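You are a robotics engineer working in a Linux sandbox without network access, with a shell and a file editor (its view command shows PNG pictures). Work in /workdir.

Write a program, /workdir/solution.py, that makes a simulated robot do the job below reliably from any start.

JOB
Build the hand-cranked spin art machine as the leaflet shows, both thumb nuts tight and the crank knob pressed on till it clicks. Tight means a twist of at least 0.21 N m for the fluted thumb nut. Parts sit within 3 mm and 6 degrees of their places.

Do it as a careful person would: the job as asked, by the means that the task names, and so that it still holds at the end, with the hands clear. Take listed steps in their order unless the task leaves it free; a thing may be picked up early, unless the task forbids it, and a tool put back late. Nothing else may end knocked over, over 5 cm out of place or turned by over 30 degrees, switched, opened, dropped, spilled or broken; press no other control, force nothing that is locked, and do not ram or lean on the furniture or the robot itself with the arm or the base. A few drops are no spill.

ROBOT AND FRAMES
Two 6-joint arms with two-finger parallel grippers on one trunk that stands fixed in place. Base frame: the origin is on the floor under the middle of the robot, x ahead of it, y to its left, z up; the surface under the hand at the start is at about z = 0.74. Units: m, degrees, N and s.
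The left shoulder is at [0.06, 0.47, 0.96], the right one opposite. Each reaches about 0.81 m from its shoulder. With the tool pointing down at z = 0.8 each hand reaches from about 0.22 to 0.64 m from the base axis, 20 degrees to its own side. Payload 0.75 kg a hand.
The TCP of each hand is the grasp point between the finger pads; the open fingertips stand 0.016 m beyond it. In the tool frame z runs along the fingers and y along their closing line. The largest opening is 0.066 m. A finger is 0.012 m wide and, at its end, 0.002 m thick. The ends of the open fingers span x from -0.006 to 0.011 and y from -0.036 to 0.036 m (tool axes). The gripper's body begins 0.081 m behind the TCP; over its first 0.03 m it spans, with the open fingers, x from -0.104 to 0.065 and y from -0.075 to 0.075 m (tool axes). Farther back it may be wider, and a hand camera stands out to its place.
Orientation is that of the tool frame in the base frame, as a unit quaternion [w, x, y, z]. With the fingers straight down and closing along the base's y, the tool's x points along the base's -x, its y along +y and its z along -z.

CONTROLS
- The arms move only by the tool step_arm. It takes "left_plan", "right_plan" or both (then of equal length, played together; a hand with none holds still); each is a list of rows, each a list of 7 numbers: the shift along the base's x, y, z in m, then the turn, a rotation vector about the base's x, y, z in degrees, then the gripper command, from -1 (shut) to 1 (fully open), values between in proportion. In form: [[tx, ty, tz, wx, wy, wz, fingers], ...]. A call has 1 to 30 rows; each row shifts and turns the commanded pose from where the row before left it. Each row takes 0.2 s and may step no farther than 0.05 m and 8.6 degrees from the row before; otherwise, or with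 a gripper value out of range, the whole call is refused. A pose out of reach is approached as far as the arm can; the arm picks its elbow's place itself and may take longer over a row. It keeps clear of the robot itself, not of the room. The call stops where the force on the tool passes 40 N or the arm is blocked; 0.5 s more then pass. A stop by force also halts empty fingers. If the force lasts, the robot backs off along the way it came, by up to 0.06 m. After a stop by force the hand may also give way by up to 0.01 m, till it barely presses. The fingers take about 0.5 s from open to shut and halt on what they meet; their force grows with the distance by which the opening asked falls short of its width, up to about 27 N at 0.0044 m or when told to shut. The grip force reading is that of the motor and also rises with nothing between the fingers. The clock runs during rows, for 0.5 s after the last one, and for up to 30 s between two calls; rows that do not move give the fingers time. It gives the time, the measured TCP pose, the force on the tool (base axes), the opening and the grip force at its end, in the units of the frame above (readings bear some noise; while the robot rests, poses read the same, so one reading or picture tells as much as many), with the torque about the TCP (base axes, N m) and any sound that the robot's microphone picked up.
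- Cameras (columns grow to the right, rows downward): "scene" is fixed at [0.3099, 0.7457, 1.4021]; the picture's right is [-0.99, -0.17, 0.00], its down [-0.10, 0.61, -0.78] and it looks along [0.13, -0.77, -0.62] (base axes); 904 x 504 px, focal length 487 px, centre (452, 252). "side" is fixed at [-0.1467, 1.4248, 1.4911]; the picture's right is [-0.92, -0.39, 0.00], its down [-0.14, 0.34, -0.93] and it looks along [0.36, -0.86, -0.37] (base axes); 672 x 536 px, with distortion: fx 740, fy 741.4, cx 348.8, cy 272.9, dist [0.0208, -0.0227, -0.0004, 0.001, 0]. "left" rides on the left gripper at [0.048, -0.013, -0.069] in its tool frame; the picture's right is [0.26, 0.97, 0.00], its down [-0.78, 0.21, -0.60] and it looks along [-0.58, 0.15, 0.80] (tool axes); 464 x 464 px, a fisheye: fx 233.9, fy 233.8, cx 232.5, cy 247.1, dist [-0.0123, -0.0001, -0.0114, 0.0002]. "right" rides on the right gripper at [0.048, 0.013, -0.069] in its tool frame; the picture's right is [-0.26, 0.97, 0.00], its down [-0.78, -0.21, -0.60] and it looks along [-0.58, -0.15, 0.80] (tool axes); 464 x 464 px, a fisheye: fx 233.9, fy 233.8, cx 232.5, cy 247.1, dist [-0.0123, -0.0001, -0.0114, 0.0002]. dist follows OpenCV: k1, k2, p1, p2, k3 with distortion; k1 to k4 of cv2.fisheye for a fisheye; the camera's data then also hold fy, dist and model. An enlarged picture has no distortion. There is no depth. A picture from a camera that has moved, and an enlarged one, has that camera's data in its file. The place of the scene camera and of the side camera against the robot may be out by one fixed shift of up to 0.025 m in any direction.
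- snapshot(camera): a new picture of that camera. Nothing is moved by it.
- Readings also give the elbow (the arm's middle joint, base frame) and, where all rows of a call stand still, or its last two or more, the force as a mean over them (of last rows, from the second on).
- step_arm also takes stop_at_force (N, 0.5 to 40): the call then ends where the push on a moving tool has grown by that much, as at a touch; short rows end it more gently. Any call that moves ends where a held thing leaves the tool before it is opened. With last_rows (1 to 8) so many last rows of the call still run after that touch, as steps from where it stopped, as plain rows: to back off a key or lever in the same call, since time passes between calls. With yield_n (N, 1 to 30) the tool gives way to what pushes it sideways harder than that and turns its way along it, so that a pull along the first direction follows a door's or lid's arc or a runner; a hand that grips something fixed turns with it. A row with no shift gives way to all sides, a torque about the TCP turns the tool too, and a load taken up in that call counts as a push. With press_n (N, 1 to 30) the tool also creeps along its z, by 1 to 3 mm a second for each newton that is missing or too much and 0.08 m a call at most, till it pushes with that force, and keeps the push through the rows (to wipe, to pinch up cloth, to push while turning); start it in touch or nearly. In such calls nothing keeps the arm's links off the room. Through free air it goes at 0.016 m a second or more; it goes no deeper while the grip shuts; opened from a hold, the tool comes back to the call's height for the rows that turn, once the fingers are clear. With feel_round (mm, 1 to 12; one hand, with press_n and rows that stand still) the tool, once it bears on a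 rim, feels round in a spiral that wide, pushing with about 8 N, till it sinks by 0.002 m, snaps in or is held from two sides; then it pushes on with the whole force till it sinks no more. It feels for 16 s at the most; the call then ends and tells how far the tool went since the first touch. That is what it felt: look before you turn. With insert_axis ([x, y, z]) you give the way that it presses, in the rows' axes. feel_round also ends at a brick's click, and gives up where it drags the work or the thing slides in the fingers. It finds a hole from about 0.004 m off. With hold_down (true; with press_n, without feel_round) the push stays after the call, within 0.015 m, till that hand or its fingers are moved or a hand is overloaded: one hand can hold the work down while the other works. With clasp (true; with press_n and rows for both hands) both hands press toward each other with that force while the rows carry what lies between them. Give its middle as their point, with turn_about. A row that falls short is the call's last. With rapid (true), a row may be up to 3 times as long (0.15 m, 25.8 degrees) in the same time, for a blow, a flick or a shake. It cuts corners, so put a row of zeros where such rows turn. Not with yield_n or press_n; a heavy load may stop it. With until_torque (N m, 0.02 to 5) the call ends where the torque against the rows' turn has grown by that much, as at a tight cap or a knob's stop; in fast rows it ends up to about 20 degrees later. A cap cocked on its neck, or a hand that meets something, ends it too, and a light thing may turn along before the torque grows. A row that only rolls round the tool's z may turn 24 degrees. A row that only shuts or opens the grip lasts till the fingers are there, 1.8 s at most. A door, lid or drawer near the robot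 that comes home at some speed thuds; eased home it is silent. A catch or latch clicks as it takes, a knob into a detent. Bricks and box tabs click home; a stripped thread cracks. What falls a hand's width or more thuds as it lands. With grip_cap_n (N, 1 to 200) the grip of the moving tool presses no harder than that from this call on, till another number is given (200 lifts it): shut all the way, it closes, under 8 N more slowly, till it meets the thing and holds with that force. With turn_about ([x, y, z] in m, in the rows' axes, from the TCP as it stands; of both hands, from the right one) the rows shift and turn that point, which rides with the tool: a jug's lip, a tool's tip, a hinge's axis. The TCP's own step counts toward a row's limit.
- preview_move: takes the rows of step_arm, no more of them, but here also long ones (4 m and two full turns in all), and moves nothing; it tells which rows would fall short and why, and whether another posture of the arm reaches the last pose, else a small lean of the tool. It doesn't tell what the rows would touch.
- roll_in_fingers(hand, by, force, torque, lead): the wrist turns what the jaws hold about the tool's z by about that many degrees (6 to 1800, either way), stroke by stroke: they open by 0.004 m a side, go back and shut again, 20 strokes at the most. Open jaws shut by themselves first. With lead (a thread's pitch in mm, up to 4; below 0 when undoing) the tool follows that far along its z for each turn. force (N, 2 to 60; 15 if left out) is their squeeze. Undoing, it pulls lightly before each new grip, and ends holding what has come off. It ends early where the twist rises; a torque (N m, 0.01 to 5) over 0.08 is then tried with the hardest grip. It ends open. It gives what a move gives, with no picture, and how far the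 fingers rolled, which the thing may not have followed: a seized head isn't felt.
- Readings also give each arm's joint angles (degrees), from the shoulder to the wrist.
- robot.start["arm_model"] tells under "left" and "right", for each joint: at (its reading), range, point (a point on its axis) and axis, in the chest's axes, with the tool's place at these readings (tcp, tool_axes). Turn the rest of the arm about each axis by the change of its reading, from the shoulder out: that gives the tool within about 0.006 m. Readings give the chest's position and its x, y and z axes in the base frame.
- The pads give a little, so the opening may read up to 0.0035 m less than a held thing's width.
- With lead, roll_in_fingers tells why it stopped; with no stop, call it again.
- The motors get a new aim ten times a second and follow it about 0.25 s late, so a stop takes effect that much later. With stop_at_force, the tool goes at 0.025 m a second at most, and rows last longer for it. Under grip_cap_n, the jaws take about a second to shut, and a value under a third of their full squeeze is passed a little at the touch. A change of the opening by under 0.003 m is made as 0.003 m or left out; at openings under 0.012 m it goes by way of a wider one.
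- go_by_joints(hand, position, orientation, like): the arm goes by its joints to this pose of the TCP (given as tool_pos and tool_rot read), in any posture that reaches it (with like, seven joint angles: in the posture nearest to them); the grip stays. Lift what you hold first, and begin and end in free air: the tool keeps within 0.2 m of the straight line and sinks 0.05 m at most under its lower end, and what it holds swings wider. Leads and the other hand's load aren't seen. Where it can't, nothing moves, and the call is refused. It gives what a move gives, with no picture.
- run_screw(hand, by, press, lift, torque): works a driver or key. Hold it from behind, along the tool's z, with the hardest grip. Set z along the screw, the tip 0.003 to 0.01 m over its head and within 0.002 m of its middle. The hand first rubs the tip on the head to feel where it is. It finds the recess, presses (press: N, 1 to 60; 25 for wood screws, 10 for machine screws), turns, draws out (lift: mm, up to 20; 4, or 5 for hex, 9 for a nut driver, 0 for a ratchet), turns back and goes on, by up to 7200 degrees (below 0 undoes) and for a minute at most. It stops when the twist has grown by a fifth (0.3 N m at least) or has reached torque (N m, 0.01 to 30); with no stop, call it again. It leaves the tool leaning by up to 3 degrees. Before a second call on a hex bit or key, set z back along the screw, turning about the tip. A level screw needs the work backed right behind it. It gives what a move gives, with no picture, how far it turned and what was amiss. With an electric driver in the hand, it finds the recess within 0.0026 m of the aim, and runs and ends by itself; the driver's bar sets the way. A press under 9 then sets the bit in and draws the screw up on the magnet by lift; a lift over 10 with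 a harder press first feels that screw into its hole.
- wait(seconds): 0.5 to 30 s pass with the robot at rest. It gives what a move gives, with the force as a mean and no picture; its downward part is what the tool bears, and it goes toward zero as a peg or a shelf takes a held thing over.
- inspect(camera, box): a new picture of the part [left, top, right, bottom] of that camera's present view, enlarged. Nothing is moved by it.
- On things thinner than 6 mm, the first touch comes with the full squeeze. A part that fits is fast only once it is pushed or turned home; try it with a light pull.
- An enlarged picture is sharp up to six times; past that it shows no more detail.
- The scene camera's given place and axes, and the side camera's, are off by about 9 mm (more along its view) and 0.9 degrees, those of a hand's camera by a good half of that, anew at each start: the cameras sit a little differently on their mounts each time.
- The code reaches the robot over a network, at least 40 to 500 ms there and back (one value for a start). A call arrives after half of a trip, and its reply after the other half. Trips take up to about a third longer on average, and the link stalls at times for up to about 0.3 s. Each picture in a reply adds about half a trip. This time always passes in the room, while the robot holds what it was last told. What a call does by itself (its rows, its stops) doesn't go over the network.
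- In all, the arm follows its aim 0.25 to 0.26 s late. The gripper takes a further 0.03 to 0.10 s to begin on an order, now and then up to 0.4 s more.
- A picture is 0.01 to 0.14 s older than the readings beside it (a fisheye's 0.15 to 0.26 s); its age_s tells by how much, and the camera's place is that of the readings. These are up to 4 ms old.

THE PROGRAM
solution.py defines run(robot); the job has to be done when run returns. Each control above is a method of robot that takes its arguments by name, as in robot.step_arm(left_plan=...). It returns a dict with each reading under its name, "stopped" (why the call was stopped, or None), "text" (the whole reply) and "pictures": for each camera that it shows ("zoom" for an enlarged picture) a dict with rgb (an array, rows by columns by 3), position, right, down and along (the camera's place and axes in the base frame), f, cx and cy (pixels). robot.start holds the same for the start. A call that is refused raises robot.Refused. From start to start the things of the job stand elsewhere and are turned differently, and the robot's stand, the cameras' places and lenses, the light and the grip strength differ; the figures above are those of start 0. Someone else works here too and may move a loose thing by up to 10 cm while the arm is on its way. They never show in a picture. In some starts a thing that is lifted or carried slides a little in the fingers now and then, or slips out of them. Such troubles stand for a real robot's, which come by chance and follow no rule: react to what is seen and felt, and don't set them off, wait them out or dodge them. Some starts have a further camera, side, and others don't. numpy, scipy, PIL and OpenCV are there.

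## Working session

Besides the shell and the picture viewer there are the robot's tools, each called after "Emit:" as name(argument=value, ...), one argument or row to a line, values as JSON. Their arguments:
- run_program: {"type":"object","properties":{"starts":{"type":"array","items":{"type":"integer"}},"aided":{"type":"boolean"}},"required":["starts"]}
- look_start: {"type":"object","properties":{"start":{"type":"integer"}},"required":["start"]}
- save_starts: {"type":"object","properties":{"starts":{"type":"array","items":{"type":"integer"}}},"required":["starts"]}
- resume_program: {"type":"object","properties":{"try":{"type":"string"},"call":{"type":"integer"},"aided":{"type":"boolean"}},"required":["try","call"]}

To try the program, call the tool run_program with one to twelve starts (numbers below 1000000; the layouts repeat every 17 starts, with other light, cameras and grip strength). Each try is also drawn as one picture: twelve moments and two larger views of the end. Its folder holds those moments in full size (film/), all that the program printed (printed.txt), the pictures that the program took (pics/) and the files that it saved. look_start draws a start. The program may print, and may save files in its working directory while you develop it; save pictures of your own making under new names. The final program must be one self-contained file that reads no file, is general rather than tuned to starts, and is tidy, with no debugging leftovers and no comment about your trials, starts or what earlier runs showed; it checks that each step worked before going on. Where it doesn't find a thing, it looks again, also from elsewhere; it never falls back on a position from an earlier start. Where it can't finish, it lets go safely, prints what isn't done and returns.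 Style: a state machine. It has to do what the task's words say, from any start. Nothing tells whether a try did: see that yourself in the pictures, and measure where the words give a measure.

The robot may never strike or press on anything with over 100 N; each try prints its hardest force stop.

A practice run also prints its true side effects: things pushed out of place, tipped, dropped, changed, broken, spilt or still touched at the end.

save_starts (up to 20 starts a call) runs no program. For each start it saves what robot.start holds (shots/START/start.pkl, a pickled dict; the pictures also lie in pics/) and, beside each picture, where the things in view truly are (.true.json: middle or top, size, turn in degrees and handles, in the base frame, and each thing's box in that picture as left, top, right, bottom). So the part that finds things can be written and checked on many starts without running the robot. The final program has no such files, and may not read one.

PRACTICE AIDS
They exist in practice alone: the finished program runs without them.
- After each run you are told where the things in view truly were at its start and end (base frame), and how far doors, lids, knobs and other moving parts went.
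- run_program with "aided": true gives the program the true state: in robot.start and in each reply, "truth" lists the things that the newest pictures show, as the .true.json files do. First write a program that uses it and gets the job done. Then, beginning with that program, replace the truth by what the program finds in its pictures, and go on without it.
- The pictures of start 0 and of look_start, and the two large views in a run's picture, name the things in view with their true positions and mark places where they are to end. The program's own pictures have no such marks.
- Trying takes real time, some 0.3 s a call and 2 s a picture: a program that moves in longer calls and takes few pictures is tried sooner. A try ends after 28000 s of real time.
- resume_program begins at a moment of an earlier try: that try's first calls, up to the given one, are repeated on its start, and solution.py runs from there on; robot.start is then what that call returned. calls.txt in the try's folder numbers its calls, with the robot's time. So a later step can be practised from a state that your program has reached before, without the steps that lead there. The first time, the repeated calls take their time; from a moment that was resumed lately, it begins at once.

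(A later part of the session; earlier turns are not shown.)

```bash
cd /workdir; ls; ls src dev runs; wc -l src/*.py
```

```text
dev
pics
runs
shots
solution.py
src
start0
dev:
CAM.pkl
H1.pkl
H11.pkl
H5.pkl
W.pkl
W0.pkl
W10.pkl
W12.pkl
W16.pkl
W20.pkl
W7.pkl
__pycache__
arm0.py
bundle.py
kin_test.py
kin_test2.py
leaf.png
leaf.py
m.png
o1
o1.txt
o11
o28
o5
off.py
params.json
params0.json
pshapes.py
t1.py
t10.py
t11.py
t12.py
t13.py
t14.py
t15.py
t16.py
t17.py
t18.py
t19.py
t2.py
t20.py
t21.py
t22.py
t23.py
t24.py
t25.py
t26.py
t27.py
t28.py
t29.py
t3.py
t30.py
t4.py
t5.py
t6.py
t7.py
t8.py
t9.out
t9.py
viz.py
w.py

runs:
002_start0
003_start0
004_start0
005_start0
006_start1
006_start11
006_start5
007_start5
008_start1
008_start11
008_start5
008_start9
009_start1
009_start11
009_start5
010_start0
010_start10
010_start12
010_start16
010_start20
010_start7

src:
__pycache__
a_geom.py
b_kin.py
c_solids.py
d_parts.py
e_vision.py
f_belief.py
g_arm.py
h_find.py
i_world.py
j_space.py
k_plan.py
   87 src/a_geom.py
   54 src/b_kin.py
  175 src/c_solids.py
  114 src/d_parts.py
  286 src/e_vision.py
   73 src/f_belief.py
  230 src/g_arm.py
  179 src/h_find.py
  148 src/i_world.py
  106 src/j_space.py
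  151 src/k_plan.py
 1603 total
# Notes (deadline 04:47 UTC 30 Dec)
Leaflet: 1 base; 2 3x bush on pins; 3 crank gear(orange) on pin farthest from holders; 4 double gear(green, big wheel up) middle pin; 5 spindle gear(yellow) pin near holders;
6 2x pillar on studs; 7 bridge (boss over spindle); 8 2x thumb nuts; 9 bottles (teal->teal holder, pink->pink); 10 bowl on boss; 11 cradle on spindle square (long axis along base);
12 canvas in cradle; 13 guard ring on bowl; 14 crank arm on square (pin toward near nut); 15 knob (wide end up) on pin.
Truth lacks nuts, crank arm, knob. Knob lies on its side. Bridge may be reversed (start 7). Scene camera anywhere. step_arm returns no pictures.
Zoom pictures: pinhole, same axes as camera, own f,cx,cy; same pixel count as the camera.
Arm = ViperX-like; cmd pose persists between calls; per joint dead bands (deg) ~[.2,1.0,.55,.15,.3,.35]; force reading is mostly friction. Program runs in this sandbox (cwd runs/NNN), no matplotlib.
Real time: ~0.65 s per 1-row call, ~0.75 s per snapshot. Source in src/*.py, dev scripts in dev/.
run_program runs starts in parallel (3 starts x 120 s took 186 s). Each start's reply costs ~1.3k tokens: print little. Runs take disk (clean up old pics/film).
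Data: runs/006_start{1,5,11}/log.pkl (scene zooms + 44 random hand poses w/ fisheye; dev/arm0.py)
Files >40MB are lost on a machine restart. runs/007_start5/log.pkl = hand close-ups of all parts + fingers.
```

```bash
cd /workdir; cat src/a_geom.py src/b_kin.py src/c_solids.py src/d_parts.py
```

```text
import functools

import numpy as np
import cv2
from scipy import ndimage, optimize, spatial


# ---------------------------------------------------------------- geometry

UP = np.array([0.0, 0.0, 1.0])


def unit(v):
    v = np.asarray(v, float)
    return v / max(np.linalg.norm(v), 1e-12)


def rot(vec):
    """Rotation matrix of a rotation vector in radians."""
    return cv2.Rodrigues(np.asarray(vec, float))[0]


def rotvec(R):
    w = np.array([R[2, 1] - R[1, 2], R[0, 2] - R[2, 0], R[1, 0] - R[0, 1]]) / 2
    s, c = np.linalg.norm(w), (np.trace(R[:3, :3]) - 1) / 2
    if c < -0.9:
        return cv2.Rodrigues(np.ascontiguousarray(R[:3, :3]))[0].ravel()
    return w * (np.arctan2(s, c) / s if s > 1e-12 else 1.0)


def rot_z(degrees):
    return rot([0, 0, np.radians(degrees)])


def pose(R=None, p=(0, 0, 0)):
    T = np.eye(4)
    if R is not None:
        T[:3, :3] = R
    T[:3, 3] = p
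    return T


def shift(x=0.0, y=0.0, z=0.0):
    return pose(None, (x, y, z))


def inv(T):
    return pose(T[:3, :3].T, -T[:3, :3].T @ T[:3, 3])


def twisted(T, twist):
    """A pose shifted and turned about its own origin, both in the outer frame's axes."""
    return pose(rot(twist[3:]) @ T[:3, :3], T[:3, 3] + twist[:3])


def difference(goal, T):
    """The twist that takes a pose to the goal."""
    return np.r_[goal[:3, 3] - T[:3, 3], rotvec(goal[:3, :3] @ T[:3, :3].T)]


def raised(T, height):
    return shift(z=height) @ T


def tilt(T):
    return np.degrees(np.arccos(np.clip(T[2, 2], -1, 1)))


def yaw(T):
    return np.degrees(np.arctan2(T[1, 0], T[0, 0]))


def apply(T, points):
    return np.asarray(points, float) @ T[:3, :3].T + T[:3, 3]


def quat_matrix(q):
    w, x, y, z = unit(q)
    return np.array([[1 - 2 * (y * y + z * z), 2 * (x * y - w * z), 2 * (x * z + w * y)],
                     [2 * (x * y + w * z), 1 - 2 * (x * x + z * z), 2 * (y * z - w * x)],
                     [2 * (x * z - w * y), 2 * (y * z + w * x), 1 - 2 * (x * x + y * y)]])


def matrix_quat(R):
    vec = rotvec(R)
    angle = np.linalg.norm(vec)
    return np.r_[np.cos(angle / 2), np.sin(angle / 2) * unit(vec)]
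from a_geom import *


# ---------------------------------------------------------------- arm kinematics

SIDES = {"left": 1.0, "right": -1.0}
ELBOW_OFFSET, UPPER_ARM, FOREARM, HAND = 0.05955, 0.3, 0.3, 0.1998
JOINT_LOW = np.array([-175.0, -104, 2, -175, -105, -175])
JOINT_HIGH = np.array([175.0, 70, 178, 175, 126, 175])


def shoulder(side):
    return np.array([0.06, 0.47 * SIDES[side], 0.96])


def forward(side, q):
    """Tool pose, joint points and joint axes for six joint angles in degrees."""
    s = SIDES[side]
    offsets = (shoulder(side), (0, 0, 0), (ELBOW_OFFSET, 0, UPPER_ARM), (0, 0, 0), (0, 0, FOREARM), (0, 0, 0))
    local = np.array([(0, 0, -s), (0, 1, 0), (0, 1, 0), (0, 0, -s), (0, 1, 0), (0, 0, -s)], float)
    T, points, axes = np.eye(4), [], []
    for offset, axis, angle in zip(offsets, local, np.radians(q)):
        T = T @ pose(rot(axis * angle), offset)
        points.append(T[:3, 3])
        axes.append(T[:3, :3] @ axis)
    return T @ shift(z=HAND), np.array(points), np.array(axes)


def jacobian(side, q):
    """Tool shift (m) and turn (rad) per degree of each joint."""
    T, points, axes = forward(side, q)
    return np.radians(np.vstack([np.cross(axes, T[:3, 3] - points).T, axes.T]))


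def inverse(side, T):
    """Joint angles for one tool pose or a stack of them; a pose out of reach gives a straight elbow."""
    s = SIDES[side]
    R = T[..., :3, :3]
    d = T[..., :3, 3] - HAND * R[..., 2] - shoulder(side)
    yaw, out, high = np.arctan2(d[..., 1], d[..., 0]), np.hypot(d[..., 0], d[..., 1]), d[..., 2]
    upper, crook = np.hypot(ELBOW_OFFSET, UPPER_ARM), np.arctan2(ELBOW_OFFSET, UPPER_ARM)
    bend = np.arccos(np.clip((out ** 2 + high ** 2 - upper ** 2 - FOREARM ** 2) / (2 * upper * FOREARM), -1, 1))
    first = np.arctan2(out, high) - np.arctan2(FOREARM * np.sin(bend), upper + FOREARM * np.cos(bend))
    cy, sy = np.cos(yaw)[..., None], np.sin(yaw)[..., None]
    cp, sp = np.cos(first + bend)[..., None], np.sin(first + bend)[..., None]
    ahead = cy * R[..., 0, :] + sy * R[..., 1, :]
    x, y, z = cp * ahead - sp * R[..., 2, :], cy * R[..., 1, :] - sy * R[..., 0, :], sp * ahead + cp * R[..., 2, :]
    return np.degrees(np.stack([-s * yaw, first - crook, bend + crook, -s * np.arctan2(y[..., 2], x[..., 2]),
                                np.arccos(np.clip(z[..., 2], -1, 1)), -s * np.arctan2(z[..., 1], -z[..., 0])], -1))


def tool_rotation(heading, lean=0.0):
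    """Fingers down and leaning toward the heading, which is also the way that the hand's camera faces."""
    return rot_z(heading) @ rot([0, np.radians(180 - lean), 0])
from b_kin import *


# ---------------------------------------------------------------- solids (sizes are given in mm)

FAR = 1e3


class Cone:
    """A cylinder or truncated cone round an axis parallel to z."""

    def __init__(self, z0, z1, r0, r1=None, at=(0, 0)):
        r1 = r0 if r1 is None else r1
        self.z0, self.z1, self.r0, self.r1 = z0 / 1e3, z1 / 1e3, r0 / 1e3, r1 / 1e3
        self.at = np.array(at, float) / 1e3
        self.slope = (self.r1 - self.r0) / (self.z1 - self.z0)
        self.centre = np.array([*self.at, (self.z0 + self.z1) / 2])
        self.radius = np.hypot(max(self.r0, self.r1), (self.z1 - self.z0) / 2)

    def span(self, eye, rays):
        """Where each ray enters and leaves."""
        dz = np.where(np.abs(rays[:, 2]) < 1e-9, 1e-9, rays[:, 2])
        ta, tb = (self.z0 - eye[2]) / dz, (self.z1 - eye[2]) / dz
        enter, leave = np.minimum(ta, tb), np.maximum(ta, tb)
        e, r = eye[:2] - self.at, self.r0 + self.slope * (eye[2] - self.z0)
        a = rays[:, 0] ** 2 + rays[:, 1] ** 2 - (self.slope * dz) ** 2
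        a = np.where(np.abs(a) < 1e-12, 1e-12, a)
        b = rays[:, :2] @ e - r * self.slope * dz
        disc = b * b - a * (e @ e - r * r)
        root = np.sqrt(np.maximum(disc, 0)) / np.abs(a)
        low, high = -b / a - root, -b / a + root
        steep, widening = a < 0, self.slope * dz > 0
        enter = np.maximum(enter, np.where(steep, np.where(widening, high, -FAR), low))
        leave = np.minimum(leave, np.where(steep, np.where(widening, FAR, low), high))
        return enter, np.where(disc < 0, -FAR, leave)

    def faces(self, points):
        radial = np.linalg.norm(points[:, :2] - self.at, axis=1)
        side = (radial - self.r0 - self.slope * (points[:, 2] - self.z0)) / np.hypot(1, self.slope)
        return np.stack([self.z0 - points[:, 2], points[:, 2] - self.z1, side], 1)

    def normal(self, points):
        face = np.argmax(self.faces(points), 1)[:, None]
        out = points[:, :2] - self.at
        out = out / np.maximum(np.linalg.norm(out, axis=1, keepdims=True), 1e-9)
        side = np.c_[out, np.full(len(out), -self.slope)] / np.hypot(1, self.slope)
        return np.where(face == 0, -UP, np.where(face == 1, UP, side))

    def outline(self, eye, step):
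        """Points on the rims and, seen from the eye, on the flanks, each with the edge's direction."""
        found = []
        for z, r in ((self.z0, self.r0), (self.z1, self.r1)):
            a = np.linspace(0, 2 * np.pi, max(int(2 * np.pi * r / step), 6), endpoint=False)
            c, s = np.cos(a), np.sin(a)
            found.append(np.c_[self.at[0] + r * c, self.at[1] + r * s, 0 * a + z, -s, c, 0 * a])
        e, r = eye[:2] - self.at, self.r0 + self.slope * (eye[2] - self.z0)
        if abs(r) < np.linalg.norm(e):
            for sign in (-1, 1):
                a = np.arctan2(e[1], e[0]) + sign * np.arccos(r / np.linalg.norm(e))
                out = np.array([np.cos(a), np.sin(a)])
                found.append(line_points([*self.at + self.r0 * out, self.z0], [*self.at + self.r1 * out, self.z1], step))
        return found


class Hull:
    """The convex hull of some corners."""

    def __init__(self, corners):
        self.corners = np.array(corners, float) / 1e3
        hull = spatial.ConvexHull(self.corners)
        self.planes = hull.equations[np.unique(hull.equations.round(6), axis=0, return_index=True)[1]]
        on = np.abs(self.faces(self.corners)) < 1e-7
        self.edges = [(i, j) for i in range(len(on)) for j in range(i) if (on[i] & on[j]).sum() >= 2]
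        self.centre = (self.corners.min(0) + self.corners.max(0)) / 2
        self.radius = np.linalg.norm(self.corners - self.centre, axis=1).max()

    def span(self, eye, rays):
        toward = rays @ self.planes[:, :3].T
        toward = np.where(np.abs(toward) < 1e-9, 1e-9, toward)
        t = -self.faces(eye[None]) / toward
        return np.where(toward < 0, t, -FAR).max(1), np.where(toward > 0, t, FAR).min(1)

    def faces(self, points):
        return points @ self.planes[:, :3].T + self.planes[:, 3]

    def normal(self, points):
        return self.planes[np.argmax(self.faces(points), 1), :3]

    def outline(self, eye, step):
        return [line_points(self.corners[i], self.corners[j], step) for i, j in self.edges]


def line_points(a, b, step):
    a, b = np.asarray(a, float), np.asarray(b, float)
    n = int(round(np.linalg.norm(b - a) / step))
    along = ((np.arange(n) + 0.5) / max(n, 1))[:, None]
    return np.c_[a + along * (b - a), np.tile(unit(b - a), (n, 1))]


def block(z0, z1, length, width, at=(0, 0), taper=0.0):
    return Hull([(at[0] + sx * (length / 2 - less), at[1] + sy * (width / 2 - less), z)
                 for z, less in ((z0, 0), (z1, taper)) for sx in (-1, 1) for sy in (-1, 1)])


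class Solid:
    """A convex body of one colour with convex holes. Without a colour it only hides what lies behind it."""

    def __init__(self, colour, body, *holes):
        self.colour, self.body, self.holes = colour, body, holes

    def hit(self, eye, rays):
        """Which rays meet it, how far off, and the surface normals there."""
        enter, leave = self.body.span(eye, rays)
        met = np.flatnonzero((enter < leave) & (leave > 0))
        t, leave, rays = enter[met], leave[met], rays[met]
        wall = np.full(len(met), -1)
        spans = [hole.span(eye, rays) for hole in self.holes]
        for _ in range(min(len(spans), 2)):
            for k, (a, b) in enumerate(spans):
                through = (a <= t + 1e-7) & (t < b)
                t, wall = np.where(through, b, t), np.where(through, k, wall)
        keep = t < leave - 1e-7
        met, t, wall = met[keep], t[keep], wall[keep]
        points = eye + t[:, None] * rays[keep]
        normals = self.body.normal(points)
        for k, hole in enumerate(self.holes):
            normals[wall == k] = -hole.normal(points[wall == k])
        return met, t, normals

    def distance(self, points):
        """A lower bound of the distance from it; below zero inside."""
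        d = self.body.faces(points).max(1)
        for hole in self.holes:
            d = np.maximum(d, -hole.faces(points)[:, 2:].max(1) if isinstance(hole, Cone) else -hole.faces(points).max(1))
        return d


class Shape:
    def __init__(self, solids):
        self.solids = solids
        self.points = self.outline(UP, 0.006)[:, :3]
        self.low, self.high = self.points.min(0), self.points.max(0)
        self.centre = (self.low + self.high) / 2
        self.radius = np.linalg.norm(self.points - self.centre, axis=1).max() + 0.003

    def outline(self, eye, step):
        return np.vstack([edge for solid in self.solids for body in (solid.body, *solid.holes)
                          for edge in body.outline(eye, step)])

    def distance(self, points):
        return np.min([solid.distance(points) for solid in self.solids], 0)


def turned(colour, profile, bore=(), at=(0, 0)):
    """Solids of a turned part from its outer profile and its bore's, both as (z, r) from the bottom up."""
    def cones(points):
        return [Cone(z0, z1, r0, r1, at) for (z0, r0), (z1, r1) in zip(points, points[1:]) if z1 > z0]
    holes = cones(bore)
    solids = []
    for body in cones(profile):
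        cut = []
        for hole in holes:
            z0, z1 = max(hole.z0, body.z0), min(hole.z1, body.z1)
            if z1 > z0:
                r0, r1 = (hole.r0 + hole.slope * (z - hole.z0) for z in (z0, z1))
                cut.append(Cone(z0 * 1e3, z1 * 1e3, r0 * 1e3, r1 * 1e3, at))
        solids.append(Solid(colour, body, *cut))
    return solids


def near_sphere(eye, rays, centre, radius):
    to = centre - eye
    if to @ to <= radius * radius:
        return np.arange(len(rays))
    return np.flatnonzero(rays @ to >= np.sqrt(to @ to - radius * radius))
from c_solids import *


# ---------------------------------------------------------------- the kit's parts and the hand (mm)

PLATE_TOP, PIN_TOP, STUD_TOP, HOLDER_TOP = 16, 50, 75, 30.3
SPINDLE_X, MIDDLE_X, CRANK_X, STUD_X, HOLDER_Y = -56, 12, 85, 158, 50
GEAR_FOOT, BRIDGE_FOOT, BRIDGE_TOP = 24, 57, 65
CRANK_THROW = 38


def teeth(colour, count, z0, z1, root, tip):
    corners = [(r, side * width / 2, z) for r, width in ((root - 0.6, 5.4), (tip, 1.2)) for side in (-1, 1)
               for z in (z0 + 2, z1 - 2)] + [(r, 0, z) for r in (root - 0.6, tip) for z in (z0, z1)]
    return [Solid(colour, Hull(np.array(corners) @ rot_z(360 * k / count).T)) for k in range(count)]


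def square_end(colour, z0, z1):
    return [Solid(colour, block(z0, z1 - 1.6, 11, 11)), Solid(colour, block(z1 - 1.6, z1, 11, 11, taper=1.6))]


def spacer(colour, radius, height, bore):
    return turned(colour, [(0, radius - 0.5), (0.5, radius), (height - 0.5, radius), (height, radius - 0.5)],
                  [(0, bore + 1), (1, bore), (height - 1, bore), (height, bore + 1)])


def base_solids():
    solids = [Solid("slate", block(3, PLATE_TOP - 0.7, 360, 143.6)),
              Solid("slate", block(PLATE_TOP - 0.7, PLATE_TOP, 360, 143.6, taper=0.7))]
    for colour, y in (("teal", HOLDER_Y), ("pink", -HOLDER_Y)):
        solids += turned(colour, [(PLATE_TOP, 20.5), (HOLDER_TOP - 0.9, 20.5), (HOLDER_TOP, 19.6)],
                         [(PLATE_TOP, 15.6), (HOLDER_TOP - 0.9, 15.6), (HOLDER_TOP, 16.5)], (-STUD_X, y))
    for x in (-STUD_X, STUD_X):
        solids += turned("steel", [(PLATE_TOP, 4), (STUD_TOP - 1.5, 4), (STUD_TOP, 2.8)], at=(x, 0))
    for x in (SPINDLE_X, MIDDLE_X, CRANK_X):
        solids += turned("steel", [(PLATE_TOP, 3), (PIN_TOP - 1.3, 3), (PIN_TOP, 1.7)], at=(x, 0))
    return solids


def bridge_solids():
    holes = [Cone(0, 8, r, at=(x, 0)) for x, r in ((-STUD_X, 4.7), (STUD_X, 4.7), (SPINDLE_X, 8.7), (CRANK_X, 8.7))]
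    boss = turned("white", [(8, 14), (18.5, 14), (20, 12.5)], [(8, 8.7), (20, 8.7)], (SPINDLE_X, 0))
    return [Solid("white", block(0, 8, 352.4, 45.2), *holes), *boss]


def nut_solids():
    lobe = [(x, side * y, z) for x, y, z in ((12, 5, 6), (12, 5, 19.8), (15.4, 1.8, 7.3), (15.4, 1.8, 18.5),
                                             (14.2, 1.8, 6), (14.2, 1.8, 19.8)) for side in (-1, 1)]
    return [Solid("black", Cone(0, 6, 8.9), Cone(0, 6, 4)), Solid("black", Cone(6, 19.8, 13.5), Cone(6, 19.8, 6)),
            Solid("brass", Cone(6, 19.8, 6), Cone(6, 19.8, 3.9)),
            *[Solid("black", Hull(np.array(lobe) @ rot_z(45 * k).T)) for k in range(8)]]


def bottle_solids(colour):
    return turned(colour, [(0, 14), (1, 14.9), (56, 14.9), (64, 9.2)]) + \
        turned("white", [(64, 9.4), (74, 9.4), (74, 4), (88, 2.5)])


def cradle_solids():
    solids = [Solid("purple", Cone(0, 13, 17)), Solid("purple", block(13, 17, 109.8, 57.4))]
    for end in (-1, 1):
        solids.append(Solid("purple", block(17, 24, 3.6, 57.4, (end * 53.1, 0))))
        solids += [Solid("purple", block(17, 24, 33, 2.4, (end * 34.8, side * 27.5))) for side in (-1, 1)]
    return solids


def crank_arm_solids():
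    return [Solid("orange", Cone(0, 13.6, 13.85), block(0, 13.6, 11.7, 11.7)),
            Solid("orange", block(0, 9.7, CRANK_THROW - 7, 17.6, (CRANK_THROW / 2 + 3.5, 0))),
            Solid("orange", Cone(0, 9.7, 8.8, at=(CRANK_THROW, 0))),
            *turned("steel", [(9.7, 3.95), (26.8, 3.95), (27.8, 3)], at=(CRANK_THROW, 0))]


def finger_solids(side):
    knuckle = [(12.65, 3.8, -20), (12.85, 17.75, -20), (-16.6, 3.35, -20), (-17, 14, -20)]
    tip = [(x, y, 16) for x in (5.7, -4.3) for y in (0, 1.65)]
    upper = [(17, 4, -38), (16.5, 24, -36), (-30, 6.5, -54), (-29, 26, -54), (-20, 6, -72), (-20, 26, -72),
             (15, 7, -72), (15, 26, -72)]
    bulge = [(x, y, z) for x, z, inner in ((15, -36, 4), (21, -39, 4.5), (24.5, -44, 5), (24.5, -52, 6), (17, -59, 7))
             for y in (inner, 26)]
    mirror = np.array([1, side, 1])
    return [Solid("black", Hull((tip + knuckle) * mirror)), Solid(None, Hull((knuckle + upper) * mirror)),
            Solid(None, Hull(bulge * mirror))]


SHAPES = {name: Shape(solids) for name, solids in {
    "base": base_solids(),
    "bush": spacer("brass", 9.95, 8, 3.4),
    "pillar": spacer("steel", 9, 41, 4.35),
    "crank gear": turned("orange", [(0, 51.9), (8, 51.9), (8, 10.85), (30.8, 10.85), (30.8, 7.9), (41.5, 7.9)])
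    + [Solid(None, Cone(41.5, 54, 7.7))] + teeth("orange", 44, 0, 8, 51.9, 57.5),
    "double gear": turned("green", [(9, 46.95), (17, 46.95), (17, 10.9), (31, 10.9)], [(9, 3.2), (31, 3.2)])
    + [Solid(None, Cone(0, 9, 20))] + teeth("green", 40, 9, 17, 46.95, 52.5),
    "spindle gear": turned("yellow", [(0, 12.8), (9, 12.8), (9, 14.4), (17, 14.4), (17, 10.95), (30.7, 10.95),
                                      (30.7, 7.95), (57.3, 7.95)])
    + [Solid(None, Cone(57.3, 70, 7.7))] + teeth("yellow", 14, 9, 17, 14.4, 20.1),
    "bridge": bridge_solids(),
    "nut": nut_solids(),
    "teal bottle": bottle_solids("teal"),
    "pink bottle": bottle_solids("pink"),
    "bowl": turned("blue", [(0, 81.9), (51, 81.9), (52, 80.9)], [(0, 14.6), (6.5, 14.6), (6.5, 78.3), (52, 78.3)])
    + turned("blue", [(6.5, 18.2), (11.7, 18.2)], [(6.5, 14.6), (11.7, 14.6)]),
    "cradle": cradle_solids(),
    "canvas": [Solid("white", block(0, 15.3, 99.7, 49.6)), Solid("white", block(15.3, 16, 99.7, 49.6, taper=0.7))],
    "ring": turned("red", [(0, 86.7), (12.5, 86.7), (16, 82.8)], [(0, 83), (8.4, 83), (8.4, 67), (16, 67)]),
    "crank arm": crank_arm_solids(),
    "knob": turned("black", [(0, 10.8), (18, 10.8), (26.6, 12.4), (31, 12), (35.4, 6.7)], [(0, 4), (18, 4)]),
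    "leaflet": [Solid("paper", Hull([(x, 0.5 * up + 0.87 * back, 4 + 0.87 * up - 0.5 * back)
                                     for x in (-210, 210) for up in (0, 297) for back in (0, 3)]))],
}.items()}
SQUARES = {kind: Shape([Solid(colour, Cone(foot - 8, foot, 7.9)), *square_end(colour, foot, top)])
           for kind, colour, foot, top in (("crank gear", "orange", 41.5, 54), ("spindle gear", "yellow", 57.3, 70))}
FINGERS = {side: Shape(finger_solids(side)) for side in (-1, 1)}
PALM = Shape([Solid(None, block(-125, -70, 50, 150, (-5, 0)))])
```

```bash
cd /workdir; cat src/e_vision.py src/f_belief.py
```

```text
from d_parts import *


# ---------------------------------------------------------------- fitting shapes to the edges in pictures

TABLE_Z = 0.74
INDEPENDENT_EDGES = 20
HUES = {"orange": (25, 11), "yellow": (54, 11), "brass": (42, 14), "green": (135, 20), "teal": (175, 14),
        "blue": (213, 16), "purple": (275, 20), "pink": (338, 12), "red": (357, 10)}
GREYS = {"table": 1.0, "white": 1.3, "paper": 1.6, "slate": 0.42, "black": 0.27, "steel": 0.0}
COLOURS = [None, *GREYS, *HUES]
SHADE = np.array([0.0, *GREYS.values(), *[0.0] * len(HUES)])


def hue_sat_value(rgb):
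    hsv = cv2.cvtColor(rgb.astype(np.float32).reshape(-1, 1, 3), cv2.COLOR_RGB2HSV).reshape(rgb.shape)
    return hsv[..., 0], hsv[..., 1] * hsv[..., 2] / (hsv[..., 2] + 12), hsv[..., 2]


def likeness(colour, hue, sat):
    """How well hues and saturations suit a colour, from 0 to 1."""
    if colour in HUES:
        middle, width = HUES[colour]
        off = np.abs((hue - middle + 180) % 360 - 180) / width
        return np.clip(2 - off, 0, 1) * np.clip((sat - 0.17) / 0.2, 0, 1)
    return np.clip((0.55 - sat) / 0.25, 0, 1)


class View:
    """One picture with its lens, rid of its colour cast."""

    def __init__(self, picture, white=None):
        rgb = np.asarray(picture["rgb"], np.float32)
        if white is None:
            some = rgb[:len(rgb) // 2:3, ::3].reshape(-1, 3)
            _, sat, value = hue_sat_value(some)
            some = np.vstack([some[(sat < 0.3) & (value > 70) & (value < 245)], np.ones(3)])
            white = np.median(some / some.mean(1, keepdims=True), 0).astype(np.float32)
        self.rgb, self.white = rgb / white, white
        self.size = np.array(self.rgb.shape[1::-1])
        self.f = np.array([picture["f"], picture.get("fy", picture["f"])])
        self.middle = np.array([picture["cx"], picture["cy"]]) - 0.5
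        u, _, vt = np.linalg.svd(np.array([picture["right"], picture["down"], picture["along"]]).T)
        self.given = pose(u @ vt, picture["position"])
        self.fisheye = picture.get("model") == "fisheye"
        self.angles = np.linspace(0, 1.45, 3000)
        if self.fisheye:
            self.radii = self.angles * np.polyval([*picture["dist"][::-1], 1], self.angles ** 2)

    def project(self, points):
        if not self.fisheye:
            return points[:, :2] / np.maximum(points[:, 2:], 1e-4) * self.f + self.middle
        off = np.maximum(np.linalg.norm(points[:, :2], axis=1), 1e-9)
        radius = np.interp(np.arctan2(off, points[:, 2]), self.angles, self.radii)
        return points[:, :2] * (radius / off)[:, None] * self.f + self.middle

    def rays(self, pixels):
        flat = (np.asarray(pixels, float) - self.middle) / self.f
        radius = np.maximum(np.linalg.norm(flat, axis=1), 1e-9)
        angle = np.interp(radius, self.radii, self.angles) if self.fisheye else np.arctan(radius)
        return np.c_[flat * (np.sin(angle) / radius)[:, None], np.cos(angle)]

    def shows(self, pixels, margin=3.0):
        inside = ((pixels >= margin) & (pixels <= self.size - 1 - margin)).all(1)
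        if self.fisheye:
            inside &= np.linalg.norm(pixels - self.middle, axis=1) < 1.05 * self.f[0] - margin
        return inside

    def sample(self, pixels):
        return cv2.remap(self.rgb, pixels.astype(np.float32), None, cv2.INTER_CUBIC, borderMode=cv2.BORDER_REPLICATE)


class Thing:
    def __init__(self, kind, at=None, shape=None):
        self.kind, self.shape, self.pose = kind, shape or SHAPES[kind], at
        self.seat, self.doubted, self.score = None, False, 0.0

    @property
    def middle(self):
        return apply(self.pose, self.shape.centre)

    @property
    def points(self):
        return apply(self.pose, self.shape.points)

    def correct(self, twist):
        self.pose = twisted(self.pose, twist)


def hand_things(hand, opening):
    """The fingers and the palm."""
    return [*(Thing("finger", hand @ shift(y=side * opening / 2), FINGERS[side]) for side in (-1, 1)),
            Thing("palm", hand, PALM)]


def cast(things, eye, rays):
    """For rays from the eye: the distance, colour number, normal and index of the thing that each meets first."""
    down = rays[:, 2] < -1e-3
    depth = np.where(down, (TABLE_Z - 0.0005 - eye[2]) / np.minimum(rays[:, 2], -1e-3), FAR)
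    colour, normal, owner = down.astype(int), np.tile(UP, (len(rays), 1)), np.full(len(rays), -1)
    for k, thing in enumerate(things):
        R = thing.pose[:3, :3]
        near = near_sphere(eye, rays, apply(thing.pose, thing.shape.centre), thing.shape.radius)
        if not len(near):
            continue
        local_eye, local = (eye - thing.pose[:3, 3]) @ R, rays[near] @ R
        for solid in thing.shape.solids:
            close = near_sphere(local_eye, local, solid.body.centre, solid.body.radius)
            if not len(close):
                continue
            met, t, normals = solid.hit(local_eye, local[close])
            index = near[close[met]]
            first = t < depth[index]
            index = index[first]
            depth[index], normal[index], owner[index] = t[first], normals[first] @ R.T, k
            colour[index] = COLOURS.index(solid.colour)
    return depth, colour, normal, owner


class Edges:
    """Points on the edges of some things that a view should show, with the colours on both sides."""

    def __init__(self, view, camera, subjects, things, spacing=5.0, most=260):
        self.view = view
        eye, back = camera[:3, 3], inv(camera)
        found = [np.zeros((0, 7))]
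        for k, thing in enumerate(subjects):
            local_eye = apply(inv(thing.pose), eye)
            away = np.linalg.norm(thing.shape.centre - local_eye)
            step = max(spacing * away / view.f[0], thing.shape.radius / 50)
            outline = thing.shape.outline(local_eye, step)
            found.append(np.c_[apply(thing.pose, outline[:, :3]), outline[:, 3:] @ thing.pose[:3, :3].T,
                               np.full(len(outline), k)])
        found = np.vstack(found)
        seen = apply(back, found[:, :3])
        found = found[view.shows(view.project(seen)) & (seen[:, 2] > 0.01)]
        to = found[:, :3] - eye
        away = np.linalg.norm(to, axis=1)
        found = found[cast(things, eye, to / away[:, None])[0] > away - 2e-4]
        pixels = view.project(apply(back, found[:, :3]))
        along = view.project(apply(back, found[:, :3] + 1e-4 * found[:, 3:6])) - pixels
        across = np.c_[-along[:, 1], along[:, 0]] / np.maximum(np.linalg.norm(along, axis=1), 1e-9)[:, None]
        probes = np.vstack([pixels + offset * across for offset in (-2.5, -0.1, 0.1, 2.5)])
        depth, colour, normal, _ = (x.reshape(4, len(found), *x.shape[1:])
                                    for x in cast(things, eye, view.rays(probes) @ camera[:3, :3].T))
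        bends = (normal[:-1] * normal[1:]).sum(-1)
        jumps = np.abs(np.diff(depth, axis=0)) > 0.004
        plain = (colour[0] == colour[1]) & (colour[2] == colour[3]) & (colour > 0).all(0)
        border = colour[1] != colour[2]
        crease = ~border & ((bends[1] < 0.85) | jumps[1]) & (bends[0] > 0.8) & (bends[2] > 0.8)
        shade = SHADE[colour[1:3]] * (0.72 + 0.28 * normal[1:3, :, 2])
        contrast = np.log((shade[1] + 1e-3) / (shade[0] + 1e-3)) * (shade > 0).all(0)
        faint = border & (shade > 0).all(0) & (np.abs(contrast) < 0.14)
        keep = []
        for k in range(len(subjects)):
            own = np.flatnonzero(plain & (border | crease) & ~faint & (found[:, 6] == k))
            keep.append(own[np.linspace(0, len(own) - 1, min(len(own), most)).astype(int)])
        keep = np.concatenate(keep)
        self.points, self.owner = found[keep, :3], found[keep, 6].astype(int)
        self.pixels, self.across = pixels[keep], across[keep]
        self.before, self.after, self.border = colour[1][keep], colour[2][keep], border[keep]
        self.rises = np.sign(contrast[keep]) * self.border
        moved = [view.project(apply(back, self.points + 1e-5 * axis)) for axis in np.eye(3)]
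        self.gain = np.stack([((m - self.pixels) * self.across).sum(1) / 1e-5 for m in moved], 1)
        self.slack = np.hypot(1.1, 0.00025 * np.linalg.norm(self.gain, axis=1))

    def search(self, reach):
        """Looks across each edge. Gives how well each half-pixel step suits it, and the exact offsets."""
        steps = np.arange(-2 * int(reach) - 7, 2 * int(reach) + 8) / 2
        where = self.pixels[:, None] + steps[None, :, None] * self.across[:, None]
        beside = 0.8 * self.across[:, None, ::-1] * [1, -1]
        rgb = np.clip(sum(self.view.sample(where + k * beside) for k in (-1, 0, 1)) / 3, 0, 255)
        change = rgb[:, 2:] - rgb[:, :-2]
        light = change @ np.array([0.3, 0.59, 0.11], np.float32)
        slope = np.sqrt(light ** 2 + 0.15 * ((change - light[..., None]) ** 2).sum(-1))
        left, mid, right = slope[:, 3:-5], slope[:, 4:-4], slope[:, 5:-3]
        hue, sat, value = hue_sat_value(rgb)
        fits = []
        for colours, part in ((self.before, np.s_[1:-9]), (self.after, np.s_[9:-1])):
            fit = np.ones_like(mid)
            for c in np.unique(colours):
                rows = colours == c
                fit[rows] = likeness(COLOURS[c], hue[rows, part], sat[rows, part])
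            fits.append(0.04 + 0.96 * fit)
        ratio = np.log((value[:, 9:-1] + 8) / (value[:, 1:-9] + 8))
        order = np.where(self.rises[:, None] == 0, 1, np.clip(0.1 + self.rises[:, None] * ratio / 0.08, 0.04, 1))
        floor = np.where(self.border, 0.05, 0.025)[:, None] * value[:, 5:-5] + 1.5
        strength = mid ** 2 / (mid ** 2 + floor ** 2)
        strength = strength * np.minimum(1, (mid / np.maximum(ndimage.maximum_filter1d(mid, 13), 1e-6)) ** 2 * 1.5)
        shown = self.view.shows(where[:, 5:-5].reshape(-1, 2), 2).reshape(mid.shape)
        between = np.clip(0.25 * (left - right) / np.minimum(left - 2 * mid + right, -1e-6), -0.3, 0.3)
        return (mid >= left) * (mid > right) * shown * strength * fits[0] * fits[1] * order, steps[5:-5] + between


def spread(mm, degrees):
    """Standard deviations of a pose as a square root of its covariance."""
    return np.diag(np.r_[np.broadcast_to(mm, 3) / 1e3, np.radians(np.broadcast_to(degrees, 3))])


def vote(score, J, limit):
    """A coarse search along the directions in which the prediction is least sure. Gives the step and its grain."""
    u, s, vt = np.linalg.svd(J, full_matrices=False)
    sway = s / np.sqrt(len(J))
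    count = int(min((sway > 1.0).sum(), 3))
    if count == 0:
        return np.zeros(J.shape[1]), 1.5
    grain = max(1.2, np.prod(5.2 * sway[:count]) ** (1 / count) / (17, 34, 17)[count - 1], *sway[count:count + 1] * 0.7)
    grids = [np.arange(-int(2.6 * w / grain), int(2.6 * w / grain) + 1) * grain / w for w in sway[:count]]
    tries = np.stack(np.meshgrid(*grids), -1).reshape(-1, count)
    tries = tries[(tries ** 2).sum(1) <= 2.9 ** 2]
    rows = np.linspace(0, len(J) - 1, min(len(J), 300)).astype(int)
    wide = np.minimum(ndimage.gaussian_filter1d(score[rows], 2 * grain, mode="constant") * 5 * grain, 1)
    index = np.rint(2 * tries @ (u[rows, :count] * s[:count]).T + score.shape[1] // 2).astype(int)
    total = wide[np.arange(len(rows)), np.clip(index, 0, score.shape[1] - 1)].mean(1)
    return tries[np.argmax(total - limit * (tries ** 2).sum(1))] @ vt[:count], 1.3 * grain


class Fit:
    """Moves the camera and the subjects till their edges lie on those in the views, which share one camera pose.

    The root spans the twists that are deemed possible: six rows for the camera, then six for each subject.
    The riders are things that move with the camera."""

    def __init__(self, views, camera, subjects, things, root, rounds=4, start=0.0, riders=()):
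        self.camera, self.subjects, self.root, self.sway = camera, subjects, root, 0.0
        self.value, self.covariance = np.zeros(root.shape[1]), np.eye(root.shape[1])
        self.support, self.count = np.zeros(len(subjects)), np.zeros(len(subjects))
        self.advance(self.value + start)
        grain = 1.5
        for turn in range(rounds):
            scene = things + [Thing(rider.kind, self.camera @ inv(camera) @ rider.pose, rider.shape) for rider in riders]
            edges = [e for e in (Edges(view, self.camera, subjects, scene) for view in views) if len(e.points)]
            if sum(len(e.points) for e in edges) < 6:
                return
            J = np.vstack([self.columns(e) for e in edges]) @ root
            self.sway = np.percentile(np.linalg.norm(J, axis=1), 90)
            reach = 3 + 2 * grain if turn else np.clip(3 * self.sway, 5, 70)
            score, offset = (np.vstack(part) for part in zip(*(e.search(reach) for e in edges)))
            step = np.zeros(len(self.value))
            if not turn:
                step, grain = vote(score, J, 0.004)
            best = np.argsort(-score, axis=1)[:, :8]
            score, offset = np.take_along_axis(score, best, 1), np.take_along_axis(offset, best, 1)
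            trust = np.concatenate([np.where(e.border, 1.0, 0.5) for e in edges])
            owner = np.concatenate([e.owner for e in edges])
            self.count = np.bincount(owner, trust, len(subjects))
            share = trust * np.minimum(INDEPENDENT_EDGES / self.count[owner], 1)
            for width in np.geomspace(grain, max(grain / 2.5, 0.6), 8):
                miss = offset - (J @ step)[:, None]
                near = score * np.exp(-0.5 * (miss / width) ** 2)
                weight = near / (near.sum(1, keepdims=True) + 0.15) * share[:, None] / (0.5 + 0.4 * width) ** 2
                information = J.T @ (J * weight.sum(1)[:, None]) + np.eye(len(step))
                step += np.linalg.solve(information, J.T @ (weight * miss).sum(1) - self.value - step)
            self.advance(step)
            self.covariance = np.linalg.inv(information)
            slack = np.concatenate([e.slack for e in edges])[:, None]
            match = np.minimum((score * np.exp(-0.5 * ((offset - (J @ step)[:, None]) / slack) ** 2)).max(1) * 2, 1)
            self.support = np.bincount(owner, match * trust, len(subjects)) / np.maximum(self.count, 1)
            moved = np.sqrt(np.mean((J @ step) ** 2))
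            if moved < 0.4 and grain < 1.6:
                return
            grain = max(grain / 2, 1.0, min(moved / 4, 4))

    @property
    def overall(self):
        return self.support @ self.count / max(self.count.sum(), 20)

    def columns(self, edges):
        """How far each edge point moves across its edge for each twist."""
        J = np.zeros((len(edges.points), len(self.subjects) + 1, 6))
        origins = np.array([thing.pose[:3, 3] for thing in self.subjects])[edges.owner]
        J[:, 0] = -np.c_[edges.gain, np.cross(edges.points - self.camera[:3, 3], edges.gain)]
        J[np.arange(len(J)), edges.owner + 1] = np.c_[edges.gain, np.cross(edges.points - origins, edges.gain)]
        return J.reshape(len(J), -1)

    def advance(self, step):
        self.value += step
        twists = (self.root @ step).reshape(-1, 6)
        self.camera = twisted(self.camera, twists[0])
        for thing, twist in zip(self.subjects, twists[1:]):
            thing.correct(twist)


def fit_alone(views, camera, thing, things, root, rounds=4):
    """Fits one thing from a known camera pose."""
    return Fit(views, camera, [thing], [thing, *(t for t in things if t is not thing)], np.vstack([0 * root, root]), rounds)
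from e_vision import *


# ---------------------------------------------------------------- one filter over the arms' errors and the things' poses

GOOD_FIT = 0.6


class Belief:
    """A Kalman filter. Each owner keeps its own estimate and takes corrections; the covariance is kept here."""

    def __init__(self):
        self.covariance, self.slots = np.zeros((0, 0)), {}

    def reset(self, owner, root):
        """Forgets all about an owner's error but its spread."""
        if owner not in self.slots:
            self.slots[owner] = slice(len(self.covariance), len(self.covariance) + len(root))
            self.covariance = np.pad(self.covariance, (0, len(root)))
        self.fade(owner, np.zeros(len(root)), root)

    def fade(self, owner, kept, root):
        slot = self.slots[owner]
        self.covariance[slot] *= kept[:, None]
        self.covariance[:, slot] *= kept
        self.loosen(owner, root)

    def loosen(self, owner, root):
        slot = self.slots[owner]
        self.covariance[slot, slot] += root @ root.T

    def tie(self, thing, parent, root):
        """The thing now sits on the parent, with some play."""
        self.reset(thing, 0 * root)
        lever = np.eye(6)
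        lever[:3, 3:] = np.cross(np.eye(3), thing.pose[:3, 3] - parent.pose[:3, 3]).T
        own, other = self.slots[thing], self.slots[parent]
        self.covariance[own] = lever @ self.covariance[other]
        self.covariance[:, own] = self.covariance[:, other] @ lever.T
        self.loosen(thing, root)

    def observe(self, arm, views, subjects, things, repeats=2):
        """Fits the subjects in an arm's views and learns from those that fit well. Gives these."""
        camera = arm.camera
        gain = np.zeros((6 * len(subjects) + 6, len(self.covariance)))
        gain[:6, self.slots[arm]] = arm.sensitivity(camera[:3, 3])
        noise = [np.diag(spread(0.15, 0.05))]
        for k, thing in enumerate(subjects):
            gain[6 * k + 6:6 * k + 12, self.slots[thing]] = np.eye(6)
            blur = 0.002 * np.linalg.norm(thing.middle - camera[:3, 3])
            noise.append(np.repeat([blur, blur / thing.shape.radius], 3))
        root = np.linalg.cholesky(gain @ self.covariance @ gain.T + np.diag(np.concatenate(noise) ** 2))
        before, fits = [thing.pose for thing in subjects], []
        for start in np.vstack([np.zeros(len(root)), np.random.default_rng(0).normal(0, 0.7, (6, len(root)))]):
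            fits.append(Fit(views, camera, subjects, things, root, 6, start, arm.own_things()))
            for thing, at in zip(subjects, before):
                thing.pose = at
            if fits[-1].overall > 0.8 or fits[0].sway < 5:
                break
        fit = max(fits, key=lambda fit: fit.overall)
        for thing, support in zip(subjects, fit.support):
            thing.score = support
        good = [thing for thing, count in zip(subjects, fit.count) if thing.score > GOOD_FIT and count >= 12]
        if len(good) < len(subjects):
            return self.observe(arm, views, good, things, repeats) if good else []
        link = np.linalg.solve(root, gain @ self.covariance).T
        for owner, slot in self.slots.items():
            owner.correct(link[slot] @ fit.value)
        if repeats and np.linalg.norm(difference(fit.camera, camera)[3:]) > np.radians(1.2):
            return self.observe(arm, views, subjects, things, repeats - 1)
        self.covariance -= link @ (np.eye(len(root)) - fit.covariance) @ link.T
        self.covariance = (self.covariance + self.covariance.T) / 2
        return subjects
```

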